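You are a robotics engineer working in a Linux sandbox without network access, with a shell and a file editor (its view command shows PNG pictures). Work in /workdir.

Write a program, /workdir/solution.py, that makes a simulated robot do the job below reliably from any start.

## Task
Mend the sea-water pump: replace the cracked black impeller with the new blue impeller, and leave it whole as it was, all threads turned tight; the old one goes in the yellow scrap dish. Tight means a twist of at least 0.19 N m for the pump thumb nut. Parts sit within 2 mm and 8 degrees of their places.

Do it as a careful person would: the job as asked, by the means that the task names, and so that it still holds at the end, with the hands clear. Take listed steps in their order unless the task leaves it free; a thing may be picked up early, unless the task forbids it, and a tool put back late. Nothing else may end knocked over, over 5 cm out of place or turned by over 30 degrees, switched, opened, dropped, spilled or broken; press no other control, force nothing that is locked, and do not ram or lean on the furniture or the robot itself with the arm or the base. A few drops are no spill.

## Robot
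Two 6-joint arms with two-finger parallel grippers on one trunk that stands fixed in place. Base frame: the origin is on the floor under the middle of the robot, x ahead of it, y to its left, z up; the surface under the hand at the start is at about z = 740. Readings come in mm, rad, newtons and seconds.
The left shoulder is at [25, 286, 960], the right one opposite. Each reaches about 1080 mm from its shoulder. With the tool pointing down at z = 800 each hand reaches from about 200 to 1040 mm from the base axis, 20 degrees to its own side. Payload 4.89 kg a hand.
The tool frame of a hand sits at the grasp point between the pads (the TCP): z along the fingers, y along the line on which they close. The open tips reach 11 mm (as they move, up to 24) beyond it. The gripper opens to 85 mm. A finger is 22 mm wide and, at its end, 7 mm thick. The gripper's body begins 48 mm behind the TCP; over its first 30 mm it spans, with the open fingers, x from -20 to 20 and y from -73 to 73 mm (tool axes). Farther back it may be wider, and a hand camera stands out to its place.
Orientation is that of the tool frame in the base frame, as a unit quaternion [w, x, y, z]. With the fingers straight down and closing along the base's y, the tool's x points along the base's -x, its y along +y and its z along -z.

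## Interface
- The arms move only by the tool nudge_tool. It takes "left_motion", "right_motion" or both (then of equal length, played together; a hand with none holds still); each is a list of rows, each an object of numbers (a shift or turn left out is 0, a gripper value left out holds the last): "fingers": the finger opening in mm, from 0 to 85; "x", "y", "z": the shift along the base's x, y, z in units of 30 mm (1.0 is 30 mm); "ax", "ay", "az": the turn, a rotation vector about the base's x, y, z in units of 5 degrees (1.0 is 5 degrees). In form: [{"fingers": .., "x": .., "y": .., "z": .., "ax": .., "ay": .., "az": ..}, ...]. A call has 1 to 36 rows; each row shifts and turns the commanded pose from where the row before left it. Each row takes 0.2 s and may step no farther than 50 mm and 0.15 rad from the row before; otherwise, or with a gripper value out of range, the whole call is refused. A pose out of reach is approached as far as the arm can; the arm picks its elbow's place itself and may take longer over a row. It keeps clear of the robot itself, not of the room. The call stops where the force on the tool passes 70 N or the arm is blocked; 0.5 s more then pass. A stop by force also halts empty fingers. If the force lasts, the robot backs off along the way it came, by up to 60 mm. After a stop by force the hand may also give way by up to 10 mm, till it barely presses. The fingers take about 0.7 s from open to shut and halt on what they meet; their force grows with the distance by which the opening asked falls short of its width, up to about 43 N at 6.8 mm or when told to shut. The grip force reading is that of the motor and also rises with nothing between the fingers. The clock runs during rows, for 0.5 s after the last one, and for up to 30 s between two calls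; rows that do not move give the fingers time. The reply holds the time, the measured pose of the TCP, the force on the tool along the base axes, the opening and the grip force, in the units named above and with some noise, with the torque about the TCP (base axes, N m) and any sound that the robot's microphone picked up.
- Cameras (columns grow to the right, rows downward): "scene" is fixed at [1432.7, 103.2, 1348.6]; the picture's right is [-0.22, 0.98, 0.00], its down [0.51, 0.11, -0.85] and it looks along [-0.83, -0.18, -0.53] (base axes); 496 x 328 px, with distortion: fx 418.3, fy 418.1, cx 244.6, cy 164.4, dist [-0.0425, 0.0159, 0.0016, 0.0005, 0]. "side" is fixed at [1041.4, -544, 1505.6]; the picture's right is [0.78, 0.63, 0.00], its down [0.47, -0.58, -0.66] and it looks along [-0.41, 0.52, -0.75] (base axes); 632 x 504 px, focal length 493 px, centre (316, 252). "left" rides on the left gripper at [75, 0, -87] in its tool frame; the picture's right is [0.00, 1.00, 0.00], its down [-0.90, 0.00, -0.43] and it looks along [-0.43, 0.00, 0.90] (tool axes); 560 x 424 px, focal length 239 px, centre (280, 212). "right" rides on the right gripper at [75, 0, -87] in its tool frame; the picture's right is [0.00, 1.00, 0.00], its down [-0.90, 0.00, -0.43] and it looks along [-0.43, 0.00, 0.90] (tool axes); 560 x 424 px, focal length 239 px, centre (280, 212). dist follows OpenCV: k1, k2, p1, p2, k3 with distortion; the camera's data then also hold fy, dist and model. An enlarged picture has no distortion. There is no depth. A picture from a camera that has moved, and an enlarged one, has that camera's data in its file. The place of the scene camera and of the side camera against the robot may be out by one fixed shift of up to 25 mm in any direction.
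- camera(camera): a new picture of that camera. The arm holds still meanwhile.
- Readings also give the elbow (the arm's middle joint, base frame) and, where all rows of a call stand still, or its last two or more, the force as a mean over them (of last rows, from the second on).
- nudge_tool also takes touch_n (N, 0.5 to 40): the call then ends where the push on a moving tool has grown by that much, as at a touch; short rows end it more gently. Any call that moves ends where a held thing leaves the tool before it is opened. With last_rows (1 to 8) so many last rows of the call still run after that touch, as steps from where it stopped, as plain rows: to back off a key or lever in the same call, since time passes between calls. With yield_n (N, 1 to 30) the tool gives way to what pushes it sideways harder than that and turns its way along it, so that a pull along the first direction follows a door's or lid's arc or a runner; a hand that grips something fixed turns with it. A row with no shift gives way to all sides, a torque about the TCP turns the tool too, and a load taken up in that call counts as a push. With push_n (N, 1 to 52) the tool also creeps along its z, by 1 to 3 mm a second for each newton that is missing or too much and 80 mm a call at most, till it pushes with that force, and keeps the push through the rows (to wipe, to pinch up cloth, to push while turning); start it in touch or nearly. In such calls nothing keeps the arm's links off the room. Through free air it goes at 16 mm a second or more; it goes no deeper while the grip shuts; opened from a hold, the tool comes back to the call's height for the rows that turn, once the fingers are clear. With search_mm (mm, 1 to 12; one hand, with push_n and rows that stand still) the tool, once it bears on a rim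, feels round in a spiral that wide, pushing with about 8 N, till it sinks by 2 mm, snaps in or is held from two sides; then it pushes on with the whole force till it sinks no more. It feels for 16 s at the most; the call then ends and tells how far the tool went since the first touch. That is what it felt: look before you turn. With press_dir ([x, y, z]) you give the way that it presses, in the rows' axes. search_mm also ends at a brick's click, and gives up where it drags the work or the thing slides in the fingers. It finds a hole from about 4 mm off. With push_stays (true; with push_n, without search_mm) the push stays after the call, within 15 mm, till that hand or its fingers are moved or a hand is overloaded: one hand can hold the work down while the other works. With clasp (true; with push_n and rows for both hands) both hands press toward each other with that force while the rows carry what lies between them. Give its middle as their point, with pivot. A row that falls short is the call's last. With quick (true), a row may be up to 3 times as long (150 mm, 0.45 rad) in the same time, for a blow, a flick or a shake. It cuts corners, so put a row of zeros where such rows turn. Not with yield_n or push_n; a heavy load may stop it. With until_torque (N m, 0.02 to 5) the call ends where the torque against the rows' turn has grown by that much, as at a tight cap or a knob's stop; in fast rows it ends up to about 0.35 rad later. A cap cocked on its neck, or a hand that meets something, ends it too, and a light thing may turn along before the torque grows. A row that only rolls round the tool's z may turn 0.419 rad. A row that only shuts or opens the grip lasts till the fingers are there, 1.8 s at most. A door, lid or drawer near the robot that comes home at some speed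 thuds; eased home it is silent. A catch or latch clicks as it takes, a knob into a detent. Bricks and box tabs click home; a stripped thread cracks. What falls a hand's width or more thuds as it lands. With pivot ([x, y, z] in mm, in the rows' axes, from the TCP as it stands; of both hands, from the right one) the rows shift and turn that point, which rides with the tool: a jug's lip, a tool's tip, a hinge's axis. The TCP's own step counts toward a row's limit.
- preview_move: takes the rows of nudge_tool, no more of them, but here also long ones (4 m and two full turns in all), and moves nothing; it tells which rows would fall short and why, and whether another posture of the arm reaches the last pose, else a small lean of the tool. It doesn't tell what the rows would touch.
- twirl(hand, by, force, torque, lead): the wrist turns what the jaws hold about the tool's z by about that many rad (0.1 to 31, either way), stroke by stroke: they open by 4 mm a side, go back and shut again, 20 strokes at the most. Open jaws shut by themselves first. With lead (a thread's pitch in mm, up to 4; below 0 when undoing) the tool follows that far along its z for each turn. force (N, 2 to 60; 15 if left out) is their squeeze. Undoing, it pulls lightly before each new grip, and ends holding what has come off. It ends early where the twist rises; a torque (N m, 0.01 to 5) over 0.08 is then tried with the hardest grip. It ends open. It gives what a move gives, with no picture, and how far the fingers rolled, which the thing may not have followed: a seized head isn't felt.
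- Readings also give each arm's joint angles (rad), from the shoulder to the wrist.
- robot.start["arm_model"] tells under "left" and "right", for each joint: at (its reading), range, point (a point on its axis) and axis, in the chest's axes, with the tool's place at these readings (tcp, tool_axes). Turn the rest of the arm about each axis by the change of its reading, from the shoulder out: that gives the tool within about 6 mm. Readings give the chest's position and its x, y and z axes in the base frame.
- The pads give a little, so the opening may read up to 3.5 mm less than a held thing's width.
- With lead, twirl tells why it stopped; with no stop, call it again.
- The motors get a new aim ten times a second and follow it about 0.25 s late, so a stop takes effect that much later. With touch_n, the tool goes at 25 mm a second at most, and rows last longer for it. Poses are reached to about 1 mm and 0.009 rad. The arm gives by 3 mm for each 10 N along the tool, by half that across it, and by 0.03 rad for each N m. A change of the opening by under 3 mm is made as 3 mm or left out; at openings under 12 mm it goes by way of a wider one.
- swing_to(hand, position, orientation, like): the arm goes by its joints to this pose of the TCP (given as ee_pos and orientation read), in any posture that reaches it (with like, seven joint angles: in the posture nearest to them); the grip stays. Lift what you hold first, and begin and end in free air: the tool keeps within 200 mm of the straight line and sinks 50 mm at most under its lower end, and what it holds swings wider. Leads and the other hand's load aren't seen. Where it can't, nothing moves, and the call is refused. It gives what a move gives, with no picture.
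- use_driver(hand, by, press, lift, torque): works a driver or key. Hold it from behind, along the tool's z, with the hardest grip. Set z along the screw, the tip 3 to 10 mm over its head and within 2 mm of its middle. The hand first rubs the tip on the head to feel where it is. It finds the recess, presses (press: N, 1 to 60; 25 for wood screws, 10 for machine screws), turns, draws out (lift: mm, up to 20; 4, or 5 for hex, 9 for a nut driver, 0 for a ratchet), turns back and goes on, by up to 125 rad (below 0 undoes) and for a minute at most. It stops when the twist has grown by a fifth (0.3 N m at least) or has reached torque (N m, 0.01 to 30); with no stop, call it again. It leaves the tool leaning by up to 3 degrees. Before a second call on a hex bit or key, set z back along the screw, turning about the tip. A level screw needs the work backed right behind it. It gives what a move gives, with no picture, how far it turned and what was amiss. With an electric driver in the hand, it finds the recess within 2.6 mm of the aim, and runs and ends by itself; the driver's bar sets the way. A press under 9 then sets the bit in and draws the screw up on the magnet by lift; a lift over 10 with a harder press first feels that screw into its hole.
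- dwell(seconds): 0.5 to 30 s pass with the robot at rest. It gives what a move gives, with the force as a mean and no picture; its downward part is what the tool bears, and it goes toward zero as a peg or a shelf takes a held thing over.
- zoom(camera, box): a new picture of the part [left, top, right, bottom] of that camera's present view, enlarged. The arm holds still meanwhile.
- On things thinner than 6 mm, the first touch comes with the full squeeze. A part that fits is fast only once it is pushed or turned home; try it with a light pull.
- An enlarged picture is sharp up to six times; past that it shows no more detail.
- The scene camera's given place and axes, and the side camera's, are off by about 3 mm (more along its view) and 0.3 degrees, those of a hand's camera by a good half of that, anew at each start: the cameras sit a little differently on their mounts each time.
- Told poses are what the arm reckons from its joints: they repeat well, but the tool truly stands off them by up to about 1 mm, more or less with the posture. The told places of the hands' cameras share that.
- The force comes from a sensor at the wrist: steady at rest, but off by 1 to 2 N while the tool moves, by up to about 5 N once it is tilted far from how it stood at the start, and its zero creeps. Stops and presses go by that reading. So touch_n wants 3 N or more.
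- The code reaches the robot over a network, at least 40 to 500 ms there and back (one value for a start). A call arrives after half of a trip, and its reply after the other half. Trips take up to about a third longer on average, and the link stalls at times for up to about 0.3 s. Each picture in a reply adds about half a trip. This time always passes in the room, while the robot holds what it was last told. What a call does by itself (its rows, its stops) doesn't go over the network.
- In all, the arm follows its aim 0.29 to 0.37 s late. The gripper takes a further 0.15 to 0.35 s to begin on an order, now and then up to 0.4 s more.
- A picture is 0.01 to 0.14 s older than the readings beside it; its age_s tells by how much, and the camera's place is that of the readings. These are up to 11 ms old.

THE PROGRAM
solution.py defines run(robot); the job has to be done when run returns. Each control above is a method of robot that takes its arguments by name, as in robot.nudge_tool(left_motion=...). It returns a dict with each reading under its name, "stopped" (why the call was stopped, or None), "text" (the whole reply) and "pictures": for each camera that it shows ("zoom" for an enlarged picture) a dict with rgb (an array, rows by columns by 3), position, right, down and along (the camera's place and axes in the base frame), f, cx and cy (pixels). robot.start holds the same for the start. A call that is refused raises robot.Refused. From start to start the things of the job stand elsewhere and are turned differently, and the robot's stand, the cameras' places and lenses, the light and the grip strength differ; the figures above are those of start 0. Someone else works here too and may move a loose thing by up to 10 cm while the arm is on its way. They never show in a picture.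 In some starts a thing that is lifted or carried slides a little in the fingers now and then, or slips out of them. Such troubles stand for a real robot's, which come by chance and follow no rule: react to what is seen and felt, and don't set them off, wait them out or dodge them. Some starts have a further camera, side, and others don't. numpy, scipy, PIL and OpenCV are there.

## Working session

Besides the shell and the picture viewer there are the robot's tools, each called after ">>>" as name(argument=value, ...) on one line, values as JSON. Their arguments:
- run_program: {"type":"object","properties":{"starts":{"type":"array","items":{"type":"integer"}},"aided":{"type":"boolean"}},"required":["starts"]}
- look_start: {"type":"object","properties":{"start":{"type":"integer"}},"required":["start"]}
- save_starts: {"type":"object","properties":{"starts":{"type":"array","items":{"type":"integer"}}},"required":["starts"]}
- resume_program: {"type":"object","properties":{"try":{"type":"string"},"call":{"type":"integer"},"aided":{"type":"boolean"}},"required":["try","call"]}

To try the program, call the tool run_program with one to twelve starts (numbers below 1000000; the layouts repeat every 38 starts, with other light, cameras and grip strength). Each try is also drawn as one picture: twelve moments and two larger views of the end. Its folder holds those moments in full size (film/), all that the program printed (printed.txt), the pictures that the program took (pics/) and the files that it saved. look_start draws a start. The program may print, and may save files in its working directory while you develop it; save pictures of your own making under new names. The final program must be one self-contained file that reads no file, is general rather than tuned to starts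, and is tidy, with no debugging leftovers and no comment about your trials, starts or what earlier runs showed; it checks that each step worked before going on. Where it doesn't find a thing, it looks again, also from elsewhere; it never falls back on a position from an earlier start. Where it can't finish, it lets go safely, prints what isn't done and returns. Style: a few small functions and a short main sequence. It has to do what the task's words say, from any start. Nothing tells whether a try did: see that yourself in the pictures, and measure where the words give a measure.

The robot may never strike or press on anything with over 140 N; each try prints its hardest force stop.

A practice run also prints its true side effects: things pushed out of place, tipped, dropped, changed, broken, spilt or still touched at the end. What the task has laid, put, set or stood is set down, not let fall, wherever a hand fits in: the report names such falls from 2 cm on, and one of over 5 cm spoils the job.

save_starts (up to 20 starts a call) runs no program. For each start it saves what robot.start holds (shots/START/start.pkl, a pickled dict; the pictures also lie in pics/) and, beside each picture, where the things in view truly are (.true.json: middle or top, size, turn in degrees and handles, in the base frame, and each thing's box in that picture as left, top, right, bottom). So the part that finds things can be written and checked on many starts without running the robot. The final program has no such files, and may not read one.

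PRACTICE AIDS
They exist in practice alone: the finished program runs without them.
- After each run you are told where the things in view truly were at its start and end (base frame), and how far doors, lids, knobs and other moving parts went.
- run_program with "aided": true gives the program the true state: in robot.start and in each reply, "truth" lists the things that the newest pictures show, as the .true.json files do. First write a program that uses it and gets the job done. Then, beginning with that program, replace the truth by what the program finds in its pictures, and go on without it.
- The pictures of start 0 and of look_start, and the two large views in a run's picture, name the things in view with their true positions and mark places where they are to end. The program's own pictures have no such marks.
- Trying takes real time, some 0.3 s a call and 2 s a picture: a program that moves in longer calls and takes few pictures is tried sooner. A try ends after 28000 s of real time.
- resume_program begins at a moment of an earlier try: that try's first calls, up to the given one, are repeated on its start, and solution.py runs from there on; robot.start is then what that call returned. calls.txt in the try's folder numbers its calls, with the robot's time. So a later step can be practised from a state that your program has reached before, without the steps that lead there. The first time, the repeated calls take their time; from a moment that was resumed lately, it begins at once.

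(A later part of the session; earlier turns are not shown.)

```bash
cd /workdir && cat src/4_job.py
```

```text
# ---------------------------------------------------------------- the job

TABLE, MAT, PLATE_TOP, DISH_FLOOR = 740.0, 749.0, 761.0, 753.0
CLEAR = 890.0           # the hand's height at which what it holds clears the pump
REACH = 896.0           # from the arm's base, at that height
NUT_TURNS = 6.2         # from the start of the thread to the seat, at 1 mm a turn
TWIST = 0.3             # N m; the nuts are turned this tight
SEEN = 0.4              # the share of an outline that has to show
LOOKOUTS = ((-130, 30, 1030), (-290, 0, 1030), (-130, 70, 920), (-130, 0, 920), (-40, 90, 920),
            (-260, 70, 920), (-260, 0, 920), (-20, 0, 960), (-130, 30, 1130))    # x and y are from the pump


@dataclass(eq=False)
class Item:
    """One loose part of the pump."""
    part: Part
    seat: np.ndarray            # its place, in the pump's frame
    entry: float                # how far over that it first meets the studs or the shaft
    aside: tuple                # where, from the pump, it is best laid down
    on_pump: bool = True
    at: np.ndarray = None       # where it last lay
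    spot: np.ndarray = None     # where there is room for it
    held: np.ndarray = None     # its pose in the hand

    def hand_for(self, goal, lift=0.0):
        """The upright pose of the hand that holds the item this far over the goal."""
        hand = pose(yaw=yaw_of(goal) - yaw_of(self.held))
        return pose(*goal[:3, 3] + [0, 0, lift] - place(hand, self.held[:3, 3])) @ hand


class Job:
    """The steps of the repair, and what is known of the things."""

    def __init__(self, robot):
        self.arms = [Arm(robot, "right"), Arm(robot, "left")]
        self.pump = None        # its pose: on the mat, under its axis
        self.home = None        # where it stood, if it had to be pulled closer
        self.dish = None
        self.load = None        # the item that is being carried
        self.nuts = [Item(NUT, pose(yaw=angle) @ pose(STUD_CIRCLE, 0, 77, -angle), 11, (-30, 129)) for angle in STUDS]
        self.cover = Item(COVER, pose(z=72), 16, (-270, 130))
        self.chamber = Item(CHAMBER, pose(z=46), 42, (-170, 20))
        self.old = Item(OLD_IMPELLER, pose(z=46), 22, (-130, 90))
        self.new = Item(NEW_IMPELLER, pose(z=46), 22, (-130, 90), on_pump=False)
        self.items = self.nuts + [self.cover, self.chamber, self.old, self.new]

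    # ------------------------------------------------------------ getting about

    def travel(self, target, fingers=85, step=45):
        """Go to the target, crossing at a height that clears the pump; empty fingers open on the way."""
        arm, fingers = self.arm, None if self.load else fingers
        if apart(arm.aim, target) > 3:
            arm.rise(CLEAR, step)
            if target[2, 3] < CLEAR:
                arm.move(upright(target, CLEAR), step, fingers)
        arm.move(target, step, fingers)

    @staticmethod
    def stand_aside(arm):
        arm.rise(1100)
        arm.move(pose(420, arm.base[1] * 1.15, 1100))

    # ------------------------------------------------------------ finding things

    def levels(self, part, near):
        """The heights at which the part may stand near this pose."""
        if part is PLATE:
            return [MAT]
        x, y, _ = place(np.linalg.inv(self.pump), near[:3, 3])
        off_plate, off_mat = max(abs(x) - 95, abs(y) - 70), max(abs(x) - 420, abs(y - 25) - 165)
        return [z for z, off in ((MAT, max(off_mat, -off_plate)), (PLATE_TOP, off_plate), (TABLE, -off_mat)) if off < 10]

    def sightings(self, part, last):
        """Look round from one place after another, and give each pose where the part may be, once."""
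        x, y = (750, -40) if self.pump is None else self.pump[:2, 3]
        known = [item.at for item in self.items if item.part is part and not item.on_pump and item.at is not None]
        for dx, dy, z in LOOKOUTS:
            self.travel(pose(x + dx, y + dy, z))
            view = self.arm.look()
            regions = [] if last is None else [(last[:2, 3], 110)]
            for centre, radius in regions + [(view.camera[:2, 3] + [0.2 * (z - MAT), 0], z - MAT - 20)]:
                for at, share in ranked(view, part, candidates(view, part, MAT, centre, radius, 8), LEVEL):
                    fresh = at[1, 3] > y - 135 and all(apart(at, other) > 18 for other in known)    # short of the leaflet
                    if fresh and share > (0.52 if part is PLATE else 0.22):
                        known.append(at)
                        yield at

    def see(self, part, near, levels, radius, spread):
        """The part's pose in an enlarged picture from where the hand is, or None."""
        view = self.arm.look(place(near, [0, 0, part.face]), part.radius + min(radius, 10))
        if spread is ASKEW:
            at, share = match_loose(view, part, levels, near[:2, 3], radius)
        else:
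            at, share = match(view, part, levels, near[:2, 3], radius, spread)
        return at if share > SEEN else None

    def find(self, part, last):
        """The pose of a part that is not on the pump: where it last was, or wherever it is now."""
        for guess in chain([] if last is None else [last], self.sightings(part, last)):
            for _ in range(3):
                self.travel(pose(*guess[:2, 3] + [20, 0], CLEAR), step=30 if self.load else 45)
                at = self.see(part, guess, self.levels(part, guess), 20, ASKEW if part.holds else LEVEL)
                if at is None:
                    break
                if apart(at, guess) < 4:
                    return turned_like(at, 0 if last is None else yaw_of(last), part.period)
                guess = at
        raise Trouble(f"the {part.name} is not to be found")

    def find_pump(self):
        self.pump = self.find(PLATE, self.pump)

    def lift_off_seat(self, item):
        """How far over its seat the item is, if it is on its studs or shaft; else None."""
        if item.on_pump:
            self.find_pump()
            seat = self.pump @ item.seat
            at = self.see(item.part, seat, [seat[2, 3], seat[2, 3] + 6], 6, UPRIGHT)
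            if at is not None and apart(at, seat) < 3 and at[2, 3] > seat[2, 3] - 2:
                return at[2, 3] - seat[2, 3]
        return None

    def seated(self, item):
        lift = self.lift_off_seat(item)
        return lift is not None and lift < 2

    def free_mat(self):
        """A map of where the mat round the pump is free, and its points, 3 mm apart."""
        self.travel(pose(*self.pump[:2, 3] + [-170, 30], 1030))
        top, points = self.arm.look().top_view(self.pump[:2, 3], MAT, 360, 3)
        away = np.linalg.norm(points - self.pump[:3, 3], axis=-1)
        mat = np.nanmedian(top[(away > 120) & (away < 140)], axis=0)
        free = (np.abs(blue_share(top) - blue_share(mat)) < 0.05) & (top.sum(-1) > 0.4 * mat.sum())
        return cv2.medianBlur(free.astype(np.uint8), 3), points

    def free_spot(self, item):
        """A spot on the mat for the item, away from the leaflet, that leaves room for the larger ones to come."""
        free, points = self.free_mat()
        to_nuts = np.min([np.linalg.norm(points - nut.at[:3, 3], axis=-1) for nut in self.nuts
                          if nut.at is not None and not nut.on_pump] + [np.full(free.shape, np.inf)], axis=0)
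        free[to_nuts < NUT.radius] = 0      # they are as grey as the mat
        offset = (points - self.pump[:3, 3])[..., :2]
        barred = (self.arm.distance(points) > REACH - 20) | (np.linalg.norm(offset, axis=-1) < 120)
        larger = [other for other in (self.chamber, self.cover)
                  if other.spot is None and other.part.radius > item.part.radius]
        for each in larger + [item]:
            room = 3 * cv2.distanceTransform(free, cv2.DIST_L2, 5) - each.part.radius
            bother = np.linalg.norm(offset - each.aside, axis=-1) + 10 * np.maximum(16 - room, 0)
            bother += 10 * np.maximum(-20 - offset[..., 1], 0) + 1e6 * (barred | (room < 5))
            if each.part is NUT:        # it bounces if it slips
                bother += 2 * abs(offset[..., 1] - each.aside[1]) + 4 * np.maximum(70 - to_nuts, 0)
            best = np.unravel_index(bother.argmin(), room.shape)
            free[np.linalg.norm(points - points[best], axis=-1) < each.part.radius + 8] = 0
        if bother[best] > 1e6:
            raise Trouble(f"there is no room to lay down the {item.part.name}")
        return pose(*points[best], yaw_of(self.pump))

    # ------------------------------------------------------------ setting up

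    def choose_arm(self):
        """Find the pump, take the nearer arm, and put the other out of the way."""
        self.stand_aside(self.arms[1])
        self.pump = next(self.sightings(PLATE, None), None)
        if self.pump is None:
            raise Trouble("the pump is not to be found")
        self.pump = turned_like(self.pump, 0, 180)
        self.arms.sort(key=lambda arm: arm.distance(self.pump[:3, 3]))
        if self.arms[0] is not self.arm:
            self.stand_aside(self.arm)

    def see_nuts(self):
        """A picture of the closed pump, and the pixels of the middles of its nuts' tops."""
        view = self.arm.look(place(self.pump, [0, 0, 92]), 62)
        for pump in (self.pump, self.pump @ pose(yaw=180)):
            seats = [pump @ nut.seat for nut in self.nuts]
            found = [match(view, NUT, [seat[2, 3]], seat[:2, 3], 12, UPRIGHT) for seat in seats]
            if min(share for _, share in found) > SEEN:
                self.pump = pump
                return view, view.project(np.array([place(at, [0, 0, NUT.face]) for at, _ in found]))
        raise Trouble("the thumb nuts are not to be seen")

    def calibrate(self):
        """Work out how the camera sits on the hand, from pictures of the nuts with the wrist turned three ways."""
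        self.find_pump()
        sights = []
        for yaw in (100, -100, 0):
            self.travel(pose(*self.pump[:2, 3], CLEAR, yaw))
            sights.append(self.see_nuts())
        tops = np.array([place(nut.seat, [0, 0, NUT.face]) for nut in self.nuts])

        def misses(values):
            nuts = place(self.pump @ pose(*values[6:8], 0, values[8]), tops)
            pixels = [view.project(nuts, view.told @ moved(values[:6])) - seen for view, seen in sights]
            return np.r_[np.ravel(pixels) / 0.4, values[:6] / [2, 2, 2, 0.2, 0.2, 0.2]]

        best = least_squares(misses, np.zeros(9))
        if np.abs(best.fun).max() > 8:
            raise Trouble("the pictures of the pump do not agree")
        self.arm.mount = moved(best.x[:6])

    def excess(self):
        """How much closer along x the pump has to be for the hand to reach all its nuts."""
        self.find_pump()
        beyond = max(self.arm.distance((self.pump @ nut.seat)[:3, 3]) for nut in self.nuts) - REACH
        return beyond * self.arm.distance(self.pump[:3, 3]) / (self.pump[0, 3] - self.arm.base[0])

    def pull_within_reach(self):
        """Slide the pump a little closer if it is too far, holding it across its nearest nut and its knob."""
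        arm, excess = self.arm, self.excess()
        if excess < 4:
            return
        self.home = self.pump if self.home is None else self.home
        angle = min(STUDS, key=lambda stud: np.cos(np.radians(stud + yaw_of(self.pump))))
        hold = turned_like(self.pump @ pose(yaw=angle) @ pose(20.4, 0, 100, 90), 0, 180)
        self.travel(upright(hold, CLEAR), 70)
        arm.creep(hold)
        arm.grip(50)
        arm.shove(pose(-excess) @ hold)
        arm.grip(70)
        self.pump = pose(-excess) @ self.pump
        if self.excess() > 6:
            raise Trouble("the pump does not come closer")

    # ------------------------------------------------------------ handling parts

    def obstacles(self, item):
        """Points on the things that the hand has to keep clear of when it takes the item."""
        things = [(other.part.outline, other.at) for other in self.items if other is not item and not other.on_pump]
        things += [(PLATE.outline, self.pump), (DISH.outline, self.dish), (BULK, None if item.on_pump else self.pump)]
        return np.vstack([place(at, edges[:, 0]) for edges, at in things if at is not None] + self.arm.bumps)

    def best_hold(self, item, at):
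        """The hold on the item that leaves the hand room, and from which a fallen nut can be stood up."""
        part, arm, obstacles = item.part, self.arm, self.obstacles(item)
        holds = [at @ hold for hold in part.holds]
        if part is NUT:
            depth = 17.5 if tilt_of(at) < 120 else 21.5
            holds = [head @ pitched(lean) @ pose(-lean / 6, 0, depth)
                     for head in turned(pose(*place(at, NUT_HEAD)), 5) for lean in (0, -LEAN, LEAN)]

        def bother(hold):
            held = np.linalg.inv(hold) @ at
            return (np.interp(clearance(hold, part.fingers[0], obstacles), (-30, 0, 3, 12), (150, 25, 2, 0))
                    + max(arm.distance(place(hold, WRIST)) - REACH - 10, 0)
                    + tilt_of(righting(held) @ held) / 4 + tilt_of(hold) / 6 + abs(yaw_of(hold)) / 100)

        return min((hold for hold in holds if abs(arm.wrist(hold)) < 168), key=bother)

    def grasp(self, item, at):
        """Close the fingers on the item where it lies."""
        part, arm, hold = item.part, self.arm, self.best_hold(item, at)
        above = hold @ pose(z=30)
        self.travel(upright(above, CLEAR), part.fingers[0])
        arm.creep(above)
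        arm.trim(above)
        if not item.on_pump and tilt_of(at) < 0.1:
            now = self.see(part, at, [at[2, 3]], 4, LEVEL)
            if now is None or apart(now, at) > 2:
                raise Trouble(f"the {part.name} has moved")
        arm.creep(hold)
        arm.grip(part.fingers[1])
        at = turned_like(at, yaw_of(hold) - yaw_of(part.holds[0]), part.turn)
        item.held = np.linalg.inv(arm.hand) @ at
        item.held[1, 3] = (np.linalg.inv(hold) @ at)[1, 3]      # the fingers centre it

    def pick_up(self, item):
        """Find the item, on the pump or off it, take it and lift it clear."""
        part, lift = item.part, self.lift_off_seat(item)
        if lift is None:
            item.on_pump = False
            item.at = self.find(part, item.at)
            self.grasp(item, item.at)
        elif part is NUT:
            self.unscrew(item, lift)
        else:
            self.grasp(item, pose(z=lift) @ self.pump @ item.seat)
        if not self.arm.holds(part):
            raise Trouble(f"the {part.name} is not in the fingers")
        self.load = item
        self.lift_clear()
        if tilt_of(item.held) > 10:
            raise Trouble(f"the {part.name} is not upright in the fingers")

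    def lift_clear(self):
        """Lift the load: gently, as long as it may be on the studs or the shaft."""
        arm, item = self.arm, self.load
        if item.on_pump and arm.rise(min(arm.aim[2, 3] + item.entry + 3, CLEAR), 5, touch_n=30):
            self.load = None
            raise Trouble(f"the {item.part.name} sticks")
        arm.rise(CLEAR, 25)
        item.on_pump = False

    def lower(self, goal, depth, force):
        """Lower the load onto the goal, or by depth below it, till it bears; gives how far over the goal it is."""
        self.arm.move(self.load.hand_for(goal, -depth), 2, touch_n=force)
        return self.arm.hand[2, 3] - self.load.hand_for(goal)[2, 3]

    def feel_in(self, goal):
        """Let the load feel its way onto its studs; gives how far over the goal it ends."""
        self.arm.play([{}], push_n=8, search_mm=3)
        self.arm.aim = self.arm.hand
        return self.arm.hand[2, 3] - self.load.hand_for(goal)[2, 3]

    def release(self):
        """Open the fingers and take them away upwards."""
        self.arm.grip(self.load.part.fingers[0])
        self.load = None
        self.arm.rise(CLEAR, 20)

    def set_down(self, goal):
        """Stand the load on a level."""
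        arm, item = self.arm, self.load
        goal = turned_like(goal, yaw_of(self.best_hold(item, goal) @ item.held), item.part.turn)
        self.travel(item.hand_for(goal, 35), step=30)
        if arm.move(item.hand_for(goal, 10), 5, touch_n=5):
            item.spot = None
            raise Trouble(f"something is in the way of the {item.part.name}")
        self.lower(goal, 0 if item.part.soft else 10, 4)
        item.at = goal
        self.release()

    def stand_up(self, goal):
        """Lay down a nut that is held askew, leaning the hand sideways to stand it up as far as that goes."""
        arm, item, lean = self.arm, self.load, righting(self.load.held)
        goal = pose(*goal[:3, 3], arm.heading(goal) + (105 if lean[0, 2] > 0 else -75))
        hand = goal @ lean @ pose(*-place(item.held, NUT_HEAD))
        self.travel(pose(z=90) @ goal, step=30)
        arm.move(pose(z=40) @ hand)
        arm.move(pose(z=5) @ hand, 2, touch_n=4)
        item.at = goal
        self.release()

    def lay_aside(self):
        item = self.load
        if item.spot is None:
            item.spot = self.free_spot(item)
        (self.stand_up if tilt_of(item.held) > 10 else self.set_down)(item.spot)

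    def free_hand(self):
        """Begin afresh: lay down what the hand holds, or note where it lost it, and lift the hand clear."""
        arm, item = self.arm, self.load
        if item and arm.dropped:
            item.at = upright(arm.hand @ item.held, MAT)
            item.on_pump = apart(item.at, self.pump) < 80
            self.release()
        elif item:
            self.lift_clear()
            self.lay_aside()
        elif arm.aim[2, 3] < CLEAR - 2:
            arm.grip(min(arm.read("width") + 8, 85))
            arm.rise(CLEAR, 20)

    def check_hold(self):
        """Measure how the load sits in the fingers."""
        item, hand = self.load, self.arm.hand
        part, guess = item.part, hand @ item.held
        if part.soft:
            squash = (self.arm.read("width") - 0.4) / part.fingers[2]
            part = replace(part, outline=part.outline * [squash, 1, 1], period=180)
        at = self.see(part, guess, [guess[2, 3]], 4, GRIPPED)
        if at is None or apart(at, guess) > 3 or abs(at[2, 3] - guess[2, 3]) > 1.8 or tilt_of(at) > 3:
            raise Trouble(f"the {part.name} has slid in the fingers")
        if part.soft:       # the size at which it shows tells little of its distance
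            ray = place(guess, [0, 0, part.face]) - (hand @ self.arm.camera)[:3, 3]
            at[:3, 3] -= ray * (at - guess)[2, 3] / ray[2]
        item.held = np.linalg.inv(hand) @ turned_like(at, yaw_of(guess), part.period)

    def install(self):
        """Put the load on its studs or shaft."""
        arm, item, part = self.arm, self.load, self.load.part
        self.find_pump()
        seat = turned_like(self.pump @ item.seat, arm.heading(self.pump) + yaw_of(item.held), part.turn)
        self.travel(item.hand_for(seat, item.entry + 12), step=20)
        self.check_hold()
        for lift in (item.entry + 7, item.entry + 3):
            arm.move(item.hand_for(seat, lift))
            arm.trim(item.hand_for(seat, lift))
        item.on_pump = True
        goal = pose(z=NUT_TURNS - 1) @ seat if part is NUT else seat
        left = self.lower(goal, 0 if part.soft else 3, 4)
        if left > 2.5 and part.soft:
            left = self.lower(goal, 0, 15) - item.entry / 3     # it sinks the rest of the way when it is let go
        elif left > 2.5:
            left = self.feel_in(goal)
        if left > 2.5:
            raise Trouble(f"the {part.name} does not go on")
        if part is NUT:
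            self.screw_on(seat)
        else:
            self.release()

    # ------------------------------------------------------------ the nuts

    def over_nut(self, seat, wrist):
        """The hand's pose on a nut at which the turning fingers clear the knob."""
        at = pose(*seat[:2, 3], seat[2, 3] + 33)
        return at @ pose(yaw=self.arm.heading(at) + wrist)

    def go_round_nut(self, hold):
        self.travel(pose(z=20) @ hold, 31)
        self.arm.trim(pose(z=20) @ hold)
        self.arm.creep(hold)

    def unscrew(self, nut, lift):
        """Turn the nut off, pulling lightly, and end with it in the fingers."""
        arm, seat = self.arm, self.pump @ nut.seat
        hold = self.over_nut(seat, -WRIST_RANGE)
        self.go_round_nut(hold)
        for stroke in range(11):
            unloaded = arm.read("ft_force")[2]
            arm.play([{"fingers": NUT.fingers[1]}, {"z": 0.08}] + roll(2 * WRIST_RANGE))
            if not arm.holds(NUT):
                break
            if stroke >= NUT_TURNS - lift - 1.5 and arm.read("ft_force")[2] > unloaded - 2.5:
                nut.held = np.linalg.inv(arm.hand) @ pose(*arm.hand[:2, 3], seat[2, 3] + NUT_TURNS + 1, yaw_of(arm.hand))
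                if not arm.rise(hold[2, 3] + 8, 1.5, touch_n=5):
                    return
                arm.move(pose(z=2.4) @ self.over_nut(seat, WRIST_RANGE), 3)
            arm.play([{"fingers": 31}, {"z": -0.08}] + roll(-2 * WRIST_RANGE))
        raise Trouble("the thumb nut does not come off")

    def screw_on(self, seat):
        """Run the nut that is held on its stud down to its seat, with a light grip."""
        arm = self.arm
        turned = arm.wrist(arm.aim) + WRIST_RANGE
        arm.play([{"z": -0.03}] + roll(-turned) + [{"fingers": 31}])
        self.load = None
        while turned < 360 * (NUT_TURNS + 1):
            arm.move(self.over_nut(seat, WRIST_RANGE))
            resists = arm.play([{"fingers": 22}] + roll(-2 * WRIST_RANGE), until_torque=0.13)
            arm.grip(31)
            turned += max(WRIST_RANGE - arm.wrist(arm.aim), 90)
            if resists and turned > 360 * (NUT_TURNS - 0.8):
                break
        arm.rise(CLEAR, 20)

    # ------------------------------------------------------------ the steps

    def take_off(self, item):
        item.spot = self.free_spot(item)
        self.pick_up(item)
        self.lay_aside()
        item.at = self.find(item.part, item.at)

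    def in_dish(self, item):
        self.dish = self.find(DISH, self.dish)
        if item.on_pump:
            return False
        floor = pose(z=DISH_FLOOR - MAT) @ self.dish
        view = self.arm.look(floor[:3, 3], DISH.radius)
        return match(view, item.part, [floor[2, 3]], floor[:2, 3], 32)[1] > SEEN

    def scrap(self, item):
        if not self.in_dish(item):
            self.pick_up(item)
            self.dish = self.find(DISH, self.dish)
            self.set_down(pose(z=DISH_FLOOR - MAT) @ self.dish)
            if not self.in_dish(item):
                raise Trouble(f"the {item.part.name} is not in the dish")

    def put_on(self, item):
        if not self.seated(item):
            self.pick_up(item)
            self.install()
            if not self.seated(item):
                raise Trouble(f"the {item.part.name} is not on its seat")

    def tighten(self, nut):
        """Turn a nut with the hardest grip till its twist has twice reached what is wanted."""
        arm = self.arm
        self.find_pump()
        seat = self.pump @ nut.seat
        across = yaw_of(self.pump) + np.degrees(np.arctan2(nut.seat[1, 3], nut.seat[0, 3]))
        hold = turned_like(pose(*seat[:2, 3], seat[2, 3] + 29, across), arm.heading(seat), 180) @ pose(yaw=35)
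        self.go_round_nut(hold)
        reached = 0
        for _ in range(10):
            arm.grip(0)
            reached += arm.holds(NUT) and arm.play(roll(-70, 3.5), until_torque=TWIST)
            arm.grip(31)
            if reached == 2:
                break
            arm.move(hold)
        if not self.seated(nut) or reached < 2:
            raise Trouble("the thumb nut is not tight")

    def put_pump_back(self):
        """Push the pump back if it was pulled closer, with the open fingers against the edge of its plate."""
        if self.home is None:
            return
        self.find_pump()
        if self.home[0, 3] - self.pump[0, 3] > 5:
            start, end = self.pump @ pose(-114, 0, 15), self.home @ pose(-106, 0, 15)
            self.travel(pose(z=30) @ start)
            self.arm.creep(start)
            self.arm.shove(end)
            self.pump = self.home
            self.find_pump()
        if apart(self.pump, self.home) > 10:
            raise Trouble("the pump is not back in its place")

    def withdraw(self):
        self.travel(pose(*self.arm.aim[:2, 3] - [200, 0], 1030))

    def attempt(self, step, *items):
        """Do a step, beginning it afresh where it goes wrong; tells whether it got done."""
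        for _ in range(10):
            try:
                self.free_hand()
                step(*items)
                return True
            except (Trouble, self.arm.robot.Refused) as trouble:
                print(f"Trouble: {trouble}.")
        return False


def run(robot):
    job = Job(robot)
    casing = job.nuts + [job.cover, job.chamber]
    steps = [("find the pump", job.choose_arm),
             ("measure the pump", job.calibrate),
             ("bring the pump within reach", job.pull_within_reach),
             *((f"take off the {item.part.name}", job.take_off, item) for item in casing),
             ("scrap the old impeller", job.scrap, job.old),
             *((f"put on the {item.part.name}", job.put_on, item) for item in [job.new] + casing[::-1]),
             *(("tighten the thumb nut", job.tighten, nut) for nut in job.nuts),
             ("put the pump back", job.put_pump_back),
             ("see that the old impeller is in the dish", job.scrap, job.old)]
    while steps and job.attempt(*steps[0][1:]):
        del steps[0]
    job.attempt(job.withdraw)
    print("Not done: " + ", ".join(step[0] for step in steps) + "." if steps else "The pump is mended.")
```

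```bash
cd /workdir && cat src/9_dev.py build.sh x4.py lg.sh ed.py; ls; ls runs
```

```text
# ================= development logging (not part of the final program)
import time as _t, functools as _f, traceback as _tb, builtins as _b, pickle as _pk
np.set_printoptions(precision=2,suppress=True,linewidth=200)
_log=open('log.txt','w'); _S=dict(d=0,n=0,t=0,truth={})
def _L(*a): _log.write(f"{_S['n']:4d} {_S['t']:6.1f} "+' '*_S['d']+' '.join(map(str,a))+'\n'); _log.flush()
def _d(x):
    if isinstance(x,np.ndarray) and x.shape==(4,4): return f"<{x[0,3]:.1f} {x[1,3]:.1f} {x[2,3]:.1f} y{yaw_of(x):.1f}"+(f" t{tilt_of(x):.1f}>" if tilt_of(x)>.05 else ">")
    if isinstance(x,Item): return x.part.name+(str(_S['job'].nuts.index(x)) if x.part is NUT else '')
    if isinstance(x,Part): return x.name
    if isinstance(x,(float,np.floating)): return f"{x:.2f}"
    if isinstance(x,(tuple,list)): return '('+' '.join(map(_d,x))+')'
    if isinstance(x,(View,Job,Arm)): return ''
    if callable(x): return x.__name__
    return str(x)
def _wrapm(cls,name):
    fn=getattr(cls,name)
    @_f.wraps(fn)
    def g(self,*a,**k):
        _S['job']=self; (name in _QUIET[:-3]) or _L('>',name,*map(_d,a)); _S['d']+=1
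        try: r=fn(self,*a,**k)
        finally: _S['d']-=1
        ex=''
        if name in('find_pump','calibrate','put_pump_back','pull_within_reach'): ex='pump '+_d(self.pump)
        if name=='calibrate': ex+=f" mount {gap(np.eye(4),self.arm.mount)}"
        if name in('check_hold','pick_up') and self.load: ex='held '+_d(self.load.held)
        if name not in _QUIET or ex: _L('<',name,_d(r),ex)
        if name in('attempt','pick_up'):
            try: _pk.dump(_state(self),open(f"state_{_S['n']}.pkl",'wb'))
            except Exception as e: _L('nostate',e)
        return r
    setattr(cls,name,g)
_QUIET=('find_pump','free_hand','release','lift_clear','attempt','go_round_nut','lay_aside')
def _items(j): return j.nuts+[j.cover,j.chamber,j.old,j.new]
def _state(j):
    return dict(side=j.arm.side,mount=j.arm.mount,aim=j.arm.aim,pump=j.pump,home=j.home,dish=j.dish,load=_items(j).index(j.load) if j.load else None,
        items=[(i.on_pump,i.at,i.spot,i.held) for i in _items(j)])
def _restore(j,path):
    s=_pk.load(open(path,'rb')); j.arms.sort(key=lambda a:a.side!=s['side']); j.arm=j.arms[0]
    j.arm.mount,j.arm.aim,j.pump,j.home,j.dish=s['mount'],s['aim'],s['pump'],s['home'],s['dish']
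    for i,v in zip(_items(j),s['items']): i.on_pump,i.at,i.spot,i.held=v
    j.load=None if s['load'] is None else _items(j)[s['load']]
for _n,_v in list(vars(Job).items()):
    if callable(_v) and not isinstance(_v,staticmethod) and not _n.startswith('_') and _n not in ('travel','over_nut','sightings','see','see_nuts','seated','free_mat','levels','obstacles'): _wrapm(Job,_n)
_match=match
def match(view,part,levels,centre,radius,*a,**k):
    t=_t.process_time(); r=_match(view,part,levels,centre,radius,*a,**k); _L('match',part.name,'r',round(radius),_d(r),f'{_t.process_time()-t:.1f}s'); return r
_ml=match_loose
def match_loose(view,part,*a):
    global match
    t=_t.process_time(); m,match=match,_match
    try: r=_ml(view,part,*a)
    finally: match=m
    _L('loose',part.name,_d(a[0]),a[1],_d(r),f'{_t.process_time()-t:.1f}s'); return r
_fit=fit
def fit(view,part,guess,spread):
    r=_fit(view,part,guess,spread)
    return r
class _Robot:
    def __init__(s,r): s._r=r; s.start=r.start; s.Refused=r.Refused; s.tr(r.start)
    def tr(s,r):
        for t in r.get('truth',[]) or []:
            if 'centre' not in t or 'yaw' not in t or 'tilt' not in t: continue
            old=_S['truth'].setdefault(t['name'],[]); key=(*map(int,t['centre']),int(t['yaw']),int(t['tilt']))
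            if not any(np.abs(np.subtract(key[:3],o[:3])).max()<1.5 and abs(wrap(key[3]-o[3]))<3 and abs(key[4]-o[4])<2 for o in old[-(6 if 'nut' in t['name'] else 1):]):
                old.append(key); _L('   TRUE',t['name'],key)
    def __getattr__(s,name):
        fn=getattr(s._r,name)
        def g(**k):
            r=fn(**k); _S['n']+=1; _S['t']=r.get('time_s',_S['t'])
            if name not in('camera','zoom'):
                h='left' if 'left_motion' in k or k.get('hand')=='left' else 'right'; rows=k.get(h+'_motion',[])
                fs=[x['fingers'] for x in rows if 'fingers' in x]; opt={a:b for a,b in k.items() if 'motion' not in a}
                q=r[h+'_orientation']; R=Rotation.from_quat(np.roll(q,-1)).as_matrix()@FLIP[:3,:3]
                extra=[l[:70] for l in r['text'].split('\n') if l and not l.startswith(('left_','right_','chest','time_s','left joints','right joints','truth','stopped'))]
                _L('.',h[0],len(rows),fs or '',opt or '',np.array(r[h+'_ee_pos']).round(1).tolist(),f"y{np.degrees(np.arctan2(R[1,0],R[0,0])):.1f} F{r[h+'_ft_force']} T{r[h+'_ft_torque'][2]} w{r[h+'_width']} g{r[h+'_grasp_force']}",'STOP '+r['stopped'].split('): ')[-1][:40] if r['stopped'] else 'e'+str((np.array(r[h+'_ee_pos'])-_S['aim'][:3,3]).round(1).tolist()).replace(' ','')+f" s{_S['step']:.0f}" if name=='nudge_tool' else '',extra or '')
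            s.tr(r); return r
        return g
_run=run
def print(*a): _L(*a); _b.print(*a)
def run(robot):
    try: _run(_Robot(robot))
    except Exception: _L(_tb.format_exc()); _b.print(_tb.format_exc()[-400:])
def _job(robot,run,call):
    """a Job as it was after that call of that run"""
    now=robot.start; n=int(run.split('start')[1].split('_')[0])
    robot.start=_pk.load(open(f'/workdir/shots/{n}/start.pkl','rb'))
    j=Job(robot); robot.start=now
    for a in j.arms: a.reply.update(now); a.aim=a.hand
    _restore(j,f'/workdir/runs/{run}/state_{call}.pkl'); _S['job']=j; _S['n']=call
    return j
_play=Arm.play
def _play2(self,rows,**o):
    aim=self.aim
    for row in rows: aim=shifted(aim,self.UNITS*[row.get(k,0) for k in self.KEYS])
    _S['aim']=aim; _S['step']=max(np.linalg.norm([30*r.get(k,0) for k in 'xyz']) for r in rows)
    return _play(self,rows,**o)
Arm.play=_play2
cd /workdir; cat src/1_parts.py src/2_vision.py src/3_arm.py src/4_job.py > final.py
if [ "$1" = final ]; then cp final.py solution.py; else cat final.py src/9_dev.py $1 > solution.py; fi
python3 -m py_compile solution.py && wc -l final.py
def _true(j,name,near):
    j.travel(pose(*near[:2,3]+[0,0],960)); j.arm.look()
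    T=[t for t in j.arm.reply['truth'] if t['name']==name]
    return [(*map(int,t['centre']),int(t['tilt'])) for t in T]
def _drop(j,item,name,spot,h,tilt,rng):
    arm=j.arm
    if not j.attempt(j.pick_up,item): return False
    yaw=arm.heading(spot)+rng.choice([-1,1])*rng.uniform(80,150)
    hand=item.hand_for(spot@pose(yaw=yaw_of(item.held)+yaw-yaw_of(spot)),h)
    j.travel(upright(hand,CLEAR),step=30); arm.move(hand@pitched(tilt))
    try: arm.play([{'z':.2,'fingers':min(85,arm.read('width')+8)},{'z':.2},{'z':.1}])
    except Trouble: pass
    arm.move(upright(arm.aim,900))
    arm.dropped=True; j.free_hand(); arm.dropped=False
    print('DROP',name,h,round(tilt),spot[:2,3].round(),_true(j,name,spot))
    return True
def _recover(j,item):
    def again(item): j.pick_up(item); j.lay_aside()
    n=_S['n']; ok=j.attempt(again,item); print('RECOVERED' if ok else 'FAILED',n,_S['n'])
    return ok
def _run(robot):
    j=_job(robot,RUN,CALL); rng=np.random.default_rng(SEED)
    live=[n for n in j.nuts if not n.on_pump]
    def spread(n): n.spot=j.free_spot(n); j.pick_up(n); j.lay_aside()
    for n in live[1:]: j.attempt(spread,n)
    for k in range(N):
        if not live: break
        nut=live[k%len(live)]; u=rng.random()
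        if u<MIX[0]: spot,h=pose(*nut.spot[:2,3]+rng.uniform(-10,10,2),MAT),rng.uniform(60,110)
        elif u<MIX[1]: spot,h=j.pump@pose(*rng.uniform([-90,40],[0,85])),rng.uniform(100,110)
        else: spot,h=j.pump@nut.seat@pose(*rng.uniform(-4,4,2)),rng.uniform(25,37)
        try:
            if not (_drop(j,nut,'pump thumb nut',spot,int(h),rng.uniform(8,35) if u<MIX[1] else rng.uniform(0,15),rng) and _recover(j,nut)): live.remove(nut)
        except Trouble as e: print('X',e); j.free_hand()
# usage: lg.sh RUN FROM TO [grep -v pattern]
awk -v a=$2 -v b=$3 '$1>=a && $1<=b' runs/$1/log.txt | grep -vE "${4:-@@@}" | sed 's/  */ /g' | cut -c1-170
def sub(p,pairs):
    s=open(p).read()
    for a,b in pairs:
        assert s.count(a)==1,(p,a,s.count(a))
        s=s.replace(a,b)
    open(p,'w').write(s)
def between(p,a,b):
    s=open(p).read(); i=s.index(a); return s[i:s.index(b,i)]
P1,P2,P3,P4,P9=(f'/workdir/src/{n}.py' for n in('1_parts','2_vision','3_arm','4_job','9_dev'))
__pycache__
a1.py
build.sh
d0.npy
dev.py
e.py
ed.py
final.py
g1.py
g10.py
g11.py
g12.py
g13.py
g14.py
g15.py
g2.py
g3.py
g4.py
g5.py
g6.py
g7.py
g8.py
g9.py
h1.py
h10.py
h11.py
h2.py
h3.py
h4.py
h5.py
h5_0.pkl
h5_1.pkl
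h6.py
h7.py
h8.py
h9.py
lg.sh
mont.py
pics
runs
shots
solution.py
src
src_v1
src_v2
src_v3
src_v4
start0
summ.py
v
vis0.py
vt.py
x.py
x1.py
x2.py
x3.py
x4.py
003_start2
004_start0
005_start0
006_start0
006_start38
007_start0
007_start1
007_start3
007_start4
008_start0
009_start0
010_start0
011_start0
012_start0
013_start0
014_start0
015_start0
016_start0
016_start3
017_start0
017_start3
018_start0
018_start1
018_start12
019_start0
019_start1
019_start12
019_start5
019_start6
019_start7
020_start7
021_start1
021_start10
021_start11
021_start12
021_start13
021_start14
021_start16
021_start19
021_start27
021_start5
021_start8
021_start9
022_start13
023_start14
024_start15
024_start17
024_start18
024_start20
024_start21
024_start22
024_start23
024_start24
024_start25
024_start26
024_start28
024_start29
025_start24
026_start18
027_start18
028_start18
029_start20
```

```bash
cd /workdir && sh lg.sh 029_start20 1385 1480 '^ *[0-9]+ +[0-9.]+ +\. ' | head -120
```

```text
1387 2445.6 loose thumb nut (749.00) [801.38 124.54] (<822.8 132.6 750.9 y-0.0 t2.3> 0.59) 2.8s
1389 2449.5 loose thumb nut (749.00) [822.81 132.65] (<824.1 132.7 749.0 y0.0> 0.92) 0.8s
1389 2449.5 < find <824.1 132.7 749.0 y75.0> 
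1389 2449.5 > grasp thumb nut2 <824.1 132.7 749.0 y75.0>
1389 2449.5 > best_hold thumb nut2 <824.1 132.7 749.0 y75.0>
1389 2449.5 < best_hold <824.1 132.7 776.5 y0.0> 
1392 2456.2 match thumb nut r 4 (<824.4 132.7 749.0 y0.1> 0.72) 0.1s
1394 2460.7 < grasp None 
1395 2462.4 < pick_up None held <0.0 0.0 -27.7 y0.0 t0.5>
1395 2462.4 > lay_aside
1395 2462.4 > set_down <889.3 139.4 749.0 y0.4>
1395 2462.4 > best_hold thumb nut2 <889.3 139.4 749.0 y0.4>
1395 2462.4 < best_hold <889.3 139.4 776.5 y0.0> 
1398 2466.8 > lower <889.3 139.4 749.0 y0.4> 10 4
1399 2468.9 < lower -0.20 
1401 2472.0 < set_down None 
1401 2472.0 RECOVERED 1336 1401
1401 2472.0 > attempt pick_up thumb nut0
1401 2472.0 > pick_up thumb nut0
1401 2472.0 > lift_off_seat thumb nut0
1401 2472.0 < lift_off_seat None 
1401 2472.0 > find thumb nut <823.7 133.2 749.0 y0.4>
1403 2473.2 loose thumb nut (749.00) [823.67 133.15] (<839.6 125.6 753.5 y-90.7 t37.6> 0.09) 2.0s
1407 2478.8 loose thumb nut (761.00) [833.22 25.68] (None 0.00) 2.1s
1409 2482.0 loose thumb nut (761.00) [913.42 23.11] (<892.9 4.5 761.0 y12.4> 0.26) 2.5s
1411 2485.9 loose thumb nut (761.00) [883.74 -28.71] (None 0.00) 2.1s
1413 2490.6 loose thumb nut (749.00) [543.98 11.02] (<543.2 9.3 749.0 y16.9> 0.23) 1.9s
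1417 2496.8 loose thumb nut (761.00) [868.33 30.18] (<876.1 36.0 774.4 y17.2 t54.6> 0.10) 1.8s
1421 2502.8 loose thumb nut (761.00) [861.01 65.52] (None 0.00) 1.9s
1423 2506.1 loose thumb nut (761.00) [809.11 -7.55] (None 0.00) 3.0s
1427 2512.9 loose thumb nut (761.00) [839.62 63.81] (<818.4 74.4 773.5 y18.4 t50.4> 0.10) 2.7s
1429 2517.2 loose thumb nut (749.00 740.00) [887.13 195.02] (<879.3 205.4 752.4 y-94.5 t90.1> 0.18) 2.5s
1435 2525.6 loose thumb nut (761.00) [813.67 64.36] (<821.5 50.8 770.1 y9.8 t61.4> 0.09) 1.9s
1441 2533.5 loose thumb nut (761.00) [899.02 35.82] (None 0.00) 2.4s
1443 2537.1 loose thumb nut (761.00) [861.46 -21.99] (<843.1 -51.9 773.3 y3.7 t89.7> 0.32) 2.8s
1445 2543.0 Trouble: the thumb nut is not to be found.
1445 2543.0 > pick_up thumb nut0
1445 2543.0 > lift_off_seat thumb nut0
1445 2543.0 < lift_off_seat None 
1445 2543.0 > find thumb nut <823.7 133.2 749.0 y0.4>
1447 2546.8 loose thumb nut (749.00) [823.67 133.15] (<838.0 121.0 761.4 y13.8 t90.1> 0.10) 3.1s
1451 2554.4 loose thumb nut (761.00) [831.92 25.63] (None 0.00) 3.1s
1453 2559.9 loose thumb nut (761.00) [883.59 -29.09] (None 0.00) 2.2s
1455 2564.5 loose thumb nut (749.00) [558.14 18.87] (<536.6 15.4 762.5 y17.6 t32.5> 0.22) 2.0s
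1461 2572.2 loose thumb nut (749.00) [870.54 138.62] (<890.2 140.7 749.0 y0.9> 0.80) 0.9s
1463 2574.1 loose thumb nut (749.00) [890.17 140.69] (<889.7 140.8 749.0 y0.9> 0.90) 1.0s
1463 2574.1 < find <889.7 140.8 749.0 y0.9> 
1463 2574.1 > grasp thumb nut0 <889.7 140.8 749.0 y0.9>
1463 2574.1 > best_hold thumb nut0 <889.7 140.8 749.0 y0.9>
1463 2574.1 < best_hold <889.7 140.8 776.5 y0.0> 
1466 2580.8 match thumb nut r 4 (<890.0 140.7 749.0 y1.0> 0.75) 0.1s
1468 2584.5 < grasp None 
1469 2586.2 < pick_up None held <0.5 0.0 -27.5 y0.9 t0.5>
1476 2596.6 DROP pump thumb nut 74 21 [831. 126.] []
1476 2596.6 > attempt again thumb nut0
1476 2596.6 > pick_up thumb nut0
1476 2596.6 > lift_off_seat thumb nut0
1476 2596.6 < lift_off_seat None 
1476 2596.6 > find thumb nut <830.4 125.4 749.0 y-158.1>
1478 2597.8 loose thumb nut (749.00) [830.43 125.42] (<841.5 128.6 753.5 y-110.5 t37.6> 0.92) 1.1s
1480 2599.9 loose thumb nut (749.00) [841.51 128.57] (<841.8 128.9 753.5 y-129.3 t38.1> 0.88) 0.7s
1480 2599.9 < find <841.8 128.9 753.5 y-163.5 t38.1> 
1480 2599.9 > grasp thumb nut0 <841.8 128.9 753.5 y-163.5 t38.1>
1480 2599.9 > best_hold thumb nut0 <841.8 128.9 753.5 y-163.5 t38.1>
1480 2599.9 < best_hold <839.0 123.3 778.9 y65.0> 
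```

```bash
cd /workdir && grep -E "DROP|RECOVERED|FAILED|Trouble" runs/029_start20/log.txt | cut -c1-200; ls runs/029_start20/*.pkl | tr '\n' ' '
```

```text
 298  554.2 DROP pump thumb nut 89 11 [818. 139.] [(740, 136, 756, 0), (891, 139, 756, 0), (846, 179, 756, 180)]
 309  575.6  Trouble: the thumb nut is not upright in the fingers.
 324  604.6  Trouble: the thumb nut is not upright in the fingers.
 346  643.9 RECOVERED 298 346
 361  666.6 DROP pump thumb nut 79 22 [744. 129.] [(762, 142, 759, 37), (891, 139, 756, 0), (824, 133, 756, 0)]
 370  682.4  Trouble: the thumb nut is not upright in the fingers.
 389  717.4 RECOVERED 361 389
 404  741.7 DROP pump thumb nut 102 26 [805.  90.] [(740, 136, 756, 0), (792, 132, 762, 90), (824, 133, 756, 0)]
 417  767.6  Trouble: the thumb nut is not upright in the fingers.
 438  812.4  Trouble: the thumb nut is not upright in the fingers.
 457  849.2 RECOVERED 404 457
 472  872.1 DROP pump thumb nut 75 32 [833. 129.] [(740, 136, 756, 0), (890, 140, 756, 0), (839, 114, 756, 0)]
 488  898.0 RECOVERED 472 488
 503  922.1 DROP pump thumb nut 107 18 [809.  49.] [(823, 59, 771, 37), (890, 140, 756, 0), (825, 133, 756, 0)]
 515  938.3  Trouble: the thumb nut is not upright in the fingers.
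 534  971.8 RECOVERED 503 534
 549  995.8 DROP pump thumb nut 28 11 [861.  28.] [(740, 137, 756, 0), (874, 64, 768, 180), (825, 133, 756, 0)]
 565 1020.9  Trouble: the thumb nut is not upright in the fingers.
 580 1050.7  Trouble: the thumb nut is not upright in the fingers.
 602 1089.9 RECOVERED 549 602
 617 1113.2 DROP pump thumb nut 94 30 [830. 136.] [(740, 137, 756, 0), (889, 139, 756, 0), (839, 124, 756, 0)]
 633 1137.4 RECOVERED 617 633
 648 1160.9 DROP pump thumb nut 29 7 [826. -29.] [(827, -20, 837, 49), (889, 139, 756, 0), (824, 133, 756, 0)]
 697 1239.5  Trouble: the thumb nut is not to be found.
 745 1327.6  Trouble: the thumb nut is not to be found.
 793 1413.9  Trouble: the thumb nut is not to be found.
 841 1505.5  Trouble: the thumb nut is not to be found.
 887 1588.0  Trouble: the thumb nut is not to be found.
 935 1672.9  Trouble: the thumb nut is not to be found.
 989 1768.1  Trouble: the thumb nut is not to be found.
1039 1859.3  Trouble: the thumb nut is not to be found.
1091 1949.7  Trouble: the thumb nut is not to be found.
1137 2028.4  Trouble: the thumb nut is not to be found.
1137 2028.4 FAILED 648 1137
1152 2056.8 DROP pump thumb nut 28 8 [794.  30.] [(827, -20, 837, 49), (889, 139, 756, 0), (785, 71, 768, 180)]
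1170 2086.7  Trouble: the thumb nut is not upright in the fingers.
1185 2115.8  Trouble: the thumb nut is not upright in the fingers.
1207 2152.1 RECOVERED 1152 1207
1222 2175.4 DROP pump thumb nut 97 23 [883. 144.] [(827, -20, 837, 48), (930, 154, 756, 180), (824, 133, 756, 0)]
1233 2194.3  Trouble: the thumb nut is not upright in the fingers.
1268 2253.0  Trouble: the thumb nut is not upright in the fingers.
1290 2291.5 RECOVERED 1222 1290
1305 2315.6 DROP pump thumb nut 108 25 [831. 127.] [(827, -20, 837, 48), (890, 140, 756, 0), (841, 119, 756, 0)]
1321 2338.8 RECOVERED 1305 1321
1336 2360.4 DROP pump thumb nut 29 1 [865.  23.] []
1401 2472.0 RECOVERED 1336 1401
1445 2543.0  Trouble: the thumb nut is not to be found.
1476 2596.6 DROP pump thumb nut 74 21 [831. 126.] []
1485 2612.0  Trouble: the thumb nut is not upright in the fingers.
1504 2645.7 RECOVERED 1476 1504
1557 2733.0 DROP pump thumb nut 33 1 [860.  27.] []
1612 2827.1  Trouble: the thumb nut is not to be found.
1631 2865.5  Trouble: the thumb nut is not upright in the fingers.
1650 2902.0 RECOVERED 1557 1650
1685 2963.0 DROP pump thumb nut 93 22 [825. 137.] []
1698 2984.4  Trouble: the thumb nut is not upright in the fingers.
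1717 3018.4 RECOVERED 1685 1717
1766 3096.2 DROP pump thumb nut 105 29 [750.  68.] []
1775 3112.8  Trouble: the thumb nut is not upright in the fingers.
1788 3139.1  Trouble: the thumb nut is not upright in the fingers.
1803 3168.5  Trouble: the thumb nut is not upright in the fingers.
1825 3207.0 RECOVERED 1766 1825
runs/029_start20/state_1137.pkl runs/029_start20/state_1145.pkl runs/029_start20/state_1201.pkl runs/029_start20/state_1207.pkl runs/029_start20/state_1215.pkl runs/029_start20/state_1284.pkl runs/029_start20/state_1290.pkl runs/029_start20/state_1298.pkl runs/029_start20/state_1315.pkl runs/029_start20/state_1321.pkl runs/029_start20/state_1329.pkl runs/029_start20/state_1395.pkl runs/029_start20/state_1401.pkl runs/029_start20/state_1469.pkl runs/029_start20/state_1499.pkl runs/029_start20/state_1504.pkl runs/029_start20/state_1550.pkl runs/029_start20/state_1645.pkl runs/029_start20/state_1650.pkl runs/029_start20/state_1678.pkl runs/029_start20/state_1712.pkl runs/029_start20/state_1717.pkl runs/029_start20/state_1759.pkl runs/029_start20/state_1819.pkl runs/029_start20/state_1825.pkl runs/029_start20/state_261.pkl runs/029_start20/state_267.pkl runs/029_start20/state_277.pkl runs/029_start20/state_283.pkl runs/029_start20/state_291.pkl runs/029_start20/state_340.pkl runs/029_start20/state_346.pkl runs/029_start20/state_354.pkl runs/029_start20/state_384.pkl runs/029_start20/state_389.pkl runs/029_start20/state_397.pkl runs/029_start20/state_452.pkl runs/029_start20/state_457.pkl runs/029_start20/state_465.pkl runs/029_start20/state_482.pkl runs/029_start20/state_488.pkl runs/029_start20/state_496.pkl runs/029_start20/state_529.pkl runs/029_start20/state_534.pkl runs/029_start20/state_542.pkl runs/029_start20/state_596.pkl runs/029_start20/state_602.pkl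 runs/029_start20/state_610.pkl runs/029_start20/state_627.pkl runs/029_start20/state_633.pkl runs/029_start20/state_641.pkl 
```

```bash
cd /workdir && sh lg.sh 029_start20 1329 1386 '^ *[0-9]+ +[0-9.]+ +\. ' | head -70; ls runs/029_start20/ | grep -v state; ls runs/029_start20/pics | wc -l; ls runs/029_start20/pics | tail -5; cat vt.py
```

```text
1329 2351.9 TRUE pump thumb nut (889, 139, 869, -163, 0)
1329 2351.9 < pick_up None held <-0.0 0.0 -28.1 y0.5 t0.3>
1330 2354.2 TRUE pump thumb nut (827, -20, 837, -65, 48)
1330 2354.2 TRUE pump thumb nut (866, 23, 869, -87, 0)
1331 2355.1 TRUE pump thumb nut (865, 22, 863, -87, 1)
1332 2356.3 TRUE pump thumb nut (828, -20, 837, -60, 49)
1332 2356.3 TRUE pump thumb nut (954, -94, 762, -25, 82)
1332 2356.3 TRUE pump thumb nut (825, 133, 756, -148, 0)
1336 2360.4 DROP pump thumb nut 29 1 [865. 23.] []
1336 2360.4 > attempt again thumb nut2
1336 2360.4 > pick_up thumb nut2
1336 2360.4 > lift_off_seat thumb nut2
1336 2360.4 > find pump <829.0 7.2 749.0 y0.4>
1338 2361.7 match pump r 20 (<829.0 7.2 749.0 y0.4> 0.98) 0.2s
1338 2361.7 < find <829.0 7.2 749.0 y0.4> 
1338 2361.7 < find_pump None pump <829.0 7.2 749.0 y0.4>
1339 2361.7 match thumb nut r 6 (<860.6 21.0 830.8 y2.7> 0.17) 0.1s
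1339 2361.7 < lift_off_seat None 
1339 2361.7 > find thumb nut <865.7 22.3 749.0 y76.5>
1341 2363.2 loose thumb nut (761.00) [865.69 22.27] (None 0.00) 1.7s
1345 2369.2 loose thumb nut (761.00) [884.1 -28.86] (None 0.00) 1.6s
1347 2371.9 loose thumb nut (761.00) [834.37 25.77] (None 0.00) 1.7s
1349 2374.8 loose thumb nut (749.00 761.00) [914.65 21.7 ] (<898.5 3.9 749.0 y9.9> 0.24) 2.3s
1351 2380.6 loose thumb nut (749.00) [557.77 18.62] (<553.0 4.2 760.8 y27.3 t51.5> 0.19) 1.7s
1355 2386.3 loose thumb nut (761.00) [821. 6.3] (None 0.00) 1.8s
1359 2392.6 loose thumb nut (761.00) [860.57 65.58] (<867.8 52.7 771.5 y17.0 t50.3> 0.11) 1.7s
1361 2395.2 loose thumb nut (761.00) [839.12 64.87] (<818.7 73.9 773.8 y19.2 t48.2> 0.11) 2.7s
1363 2400.1 loose thumb nut (749.00 761.00) [919.18 -55.59] (<902.0 -71.9 749.0 y13.9> 0.09) 2.6s
1365 2404.0 loose thumb nut (761.00) [809.51 -11.86] (<805.7 -9.6 775.4 y12.8 t48.8> 0.07) 2.6s
1369 2410.8 loose thumb nut (749.00 761.00) [921.11 -24.01] (<925.8 -14.3 761.0 y-0.2> 0.11) 2.5s
1373 2417.8 loose thumb nut (749.00 761.00) [878.61 -64.82] (<893.6 -57.7 765.5 y-73.1 t37.5> 0.13) 2.9s
1377 2427.0 loose thumb nut (761.00) [898.74 7.6 ] (<880.9 5.7 771.2 y-6.6 t49.2> 0.18) 2.1s
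1379 2430.2 loose thumb nut (761.00) [834.03 -8.04] (<856.7 -12.2 765.5 y-149.7 t37.5> 0.24) 1.9s
1381 2434.1 loose thumb nut (761.00) [813.22 64.35] (None 0.00) 2.3s
1383 2439.5 loose thumb nut (749.00) [534.5 15.39] (<550.5 13.5 758.0 y-5.7 t42.2> 0.24) 2.0s
calls.txt
film
film.png
log.txt
pics
printed.txt
solution.py
1076
995_zoom.png
997_zoom.json
997_zoom.png
999_left.json
999_left.png
import sys,json,glob,time,numpy as np
from PIL import Image
exec(open('/workdir/src/1_parts.py').read()+open('/workdir/src/2_vision.py').read())
np.set_printoptions(precision=2,suppress=True,linewidth=200)
def load(f):
    p=json.load(open(f[:-4]+'.json')); p={k:(np.array(v) if isinstance(v,list) else v) for k,v in p.items()}
    p['rgb']=np.array(Image.open(f).convert('RGB')); return p
def m0():
    d=np.load('/workdir/d0.npy'); return moved(np.r_[d[:3],np.degrees(d[3:])])
def desc(at): return f"{at[:3,3]} yaw {yaw_of(at):.2f} rot {Rotation.from_matrix(at[:3,:3]@pose(yaw=-yaw_of(at))[:3,:3]).as_rotvec(degrees=True)[:2]}"
def overlay(view,part,at,size=620,pad=1.15):
    px=view.project(place(at,part.outline.mean(1))); c=(px.max(0)+px.min(0))/2; h=(px.max(0)-px.min(0)).max()/2*pad; k=size/(2*h)
    M=np.array([[k,0,size/2-k*c[0]],[0,k,size/2-k*c[1]]]); im=cv2.warpAffine(view.rgb,M,(size,size),flags=cv2.INTER_CUBIC).clip(0,255).astype(np.uint8)
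    per=view.f/np.linalg.norm(at[:3,3]-view.camera[:3,3]); reach=max(.4*per,1.4)
    _,e,w=edges_near(view,part,at,reach); ok=w*(np.linalg.norm(e-px,axis=1)<.6*reach)
    for q,o in zip(px@M[:,:2].T+M[:,2],ok): cv2.circle(im,(int(round(q[0]*16)),int(round(q[1]*16))),18,(0,255,0) if o>.5 else (255,0,255),-1,cv2.LINE_AA,4)
    return im
def sheet(ims,cols,out='/workdir/v/a.png'):
    ims=list(ims)
    while len(ims)%cols: ims.append(np.zeros_like(ims[0]))
    Image.fromarray(np.vstack([np.hstack(ims[i:i+cols]) for i in range(0,len(ims),cols)])).save(out)
def V(run,n,mount=None): return View(load(glob.glob(f'/workdir/runs/{run}/pics/{n:03d}_*.png')[0]),m0() if mount is None else mount)
import re,pickle
def picmap(run):
    calls=[int(l.split()[0].rstrip(':')) for l in open(f'/workdir/runs/{run}/calls.txt') if l.split() and l.split()[-1] in('zoom','camera')]
    fs=sorted(f for f in glob.glob(f'/workdir/runs/{run}/pics/*.png') if not f.split('/')[-1].startswith('000'))
    fs.sort(key=lambda f:int(f.split('/')[-1].split('_')[0]))
    return dict(zip(calls[-len(fs):],fs))
def mount_of(run):
    st=sorted(glob.glob(f'/workdir/runs/{run}/state_*.pkl'),key=lambda f:int(f.split('_')[-1][:-4]))
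    return pickle.load(open(st[-1],'rb'))['mount']
```

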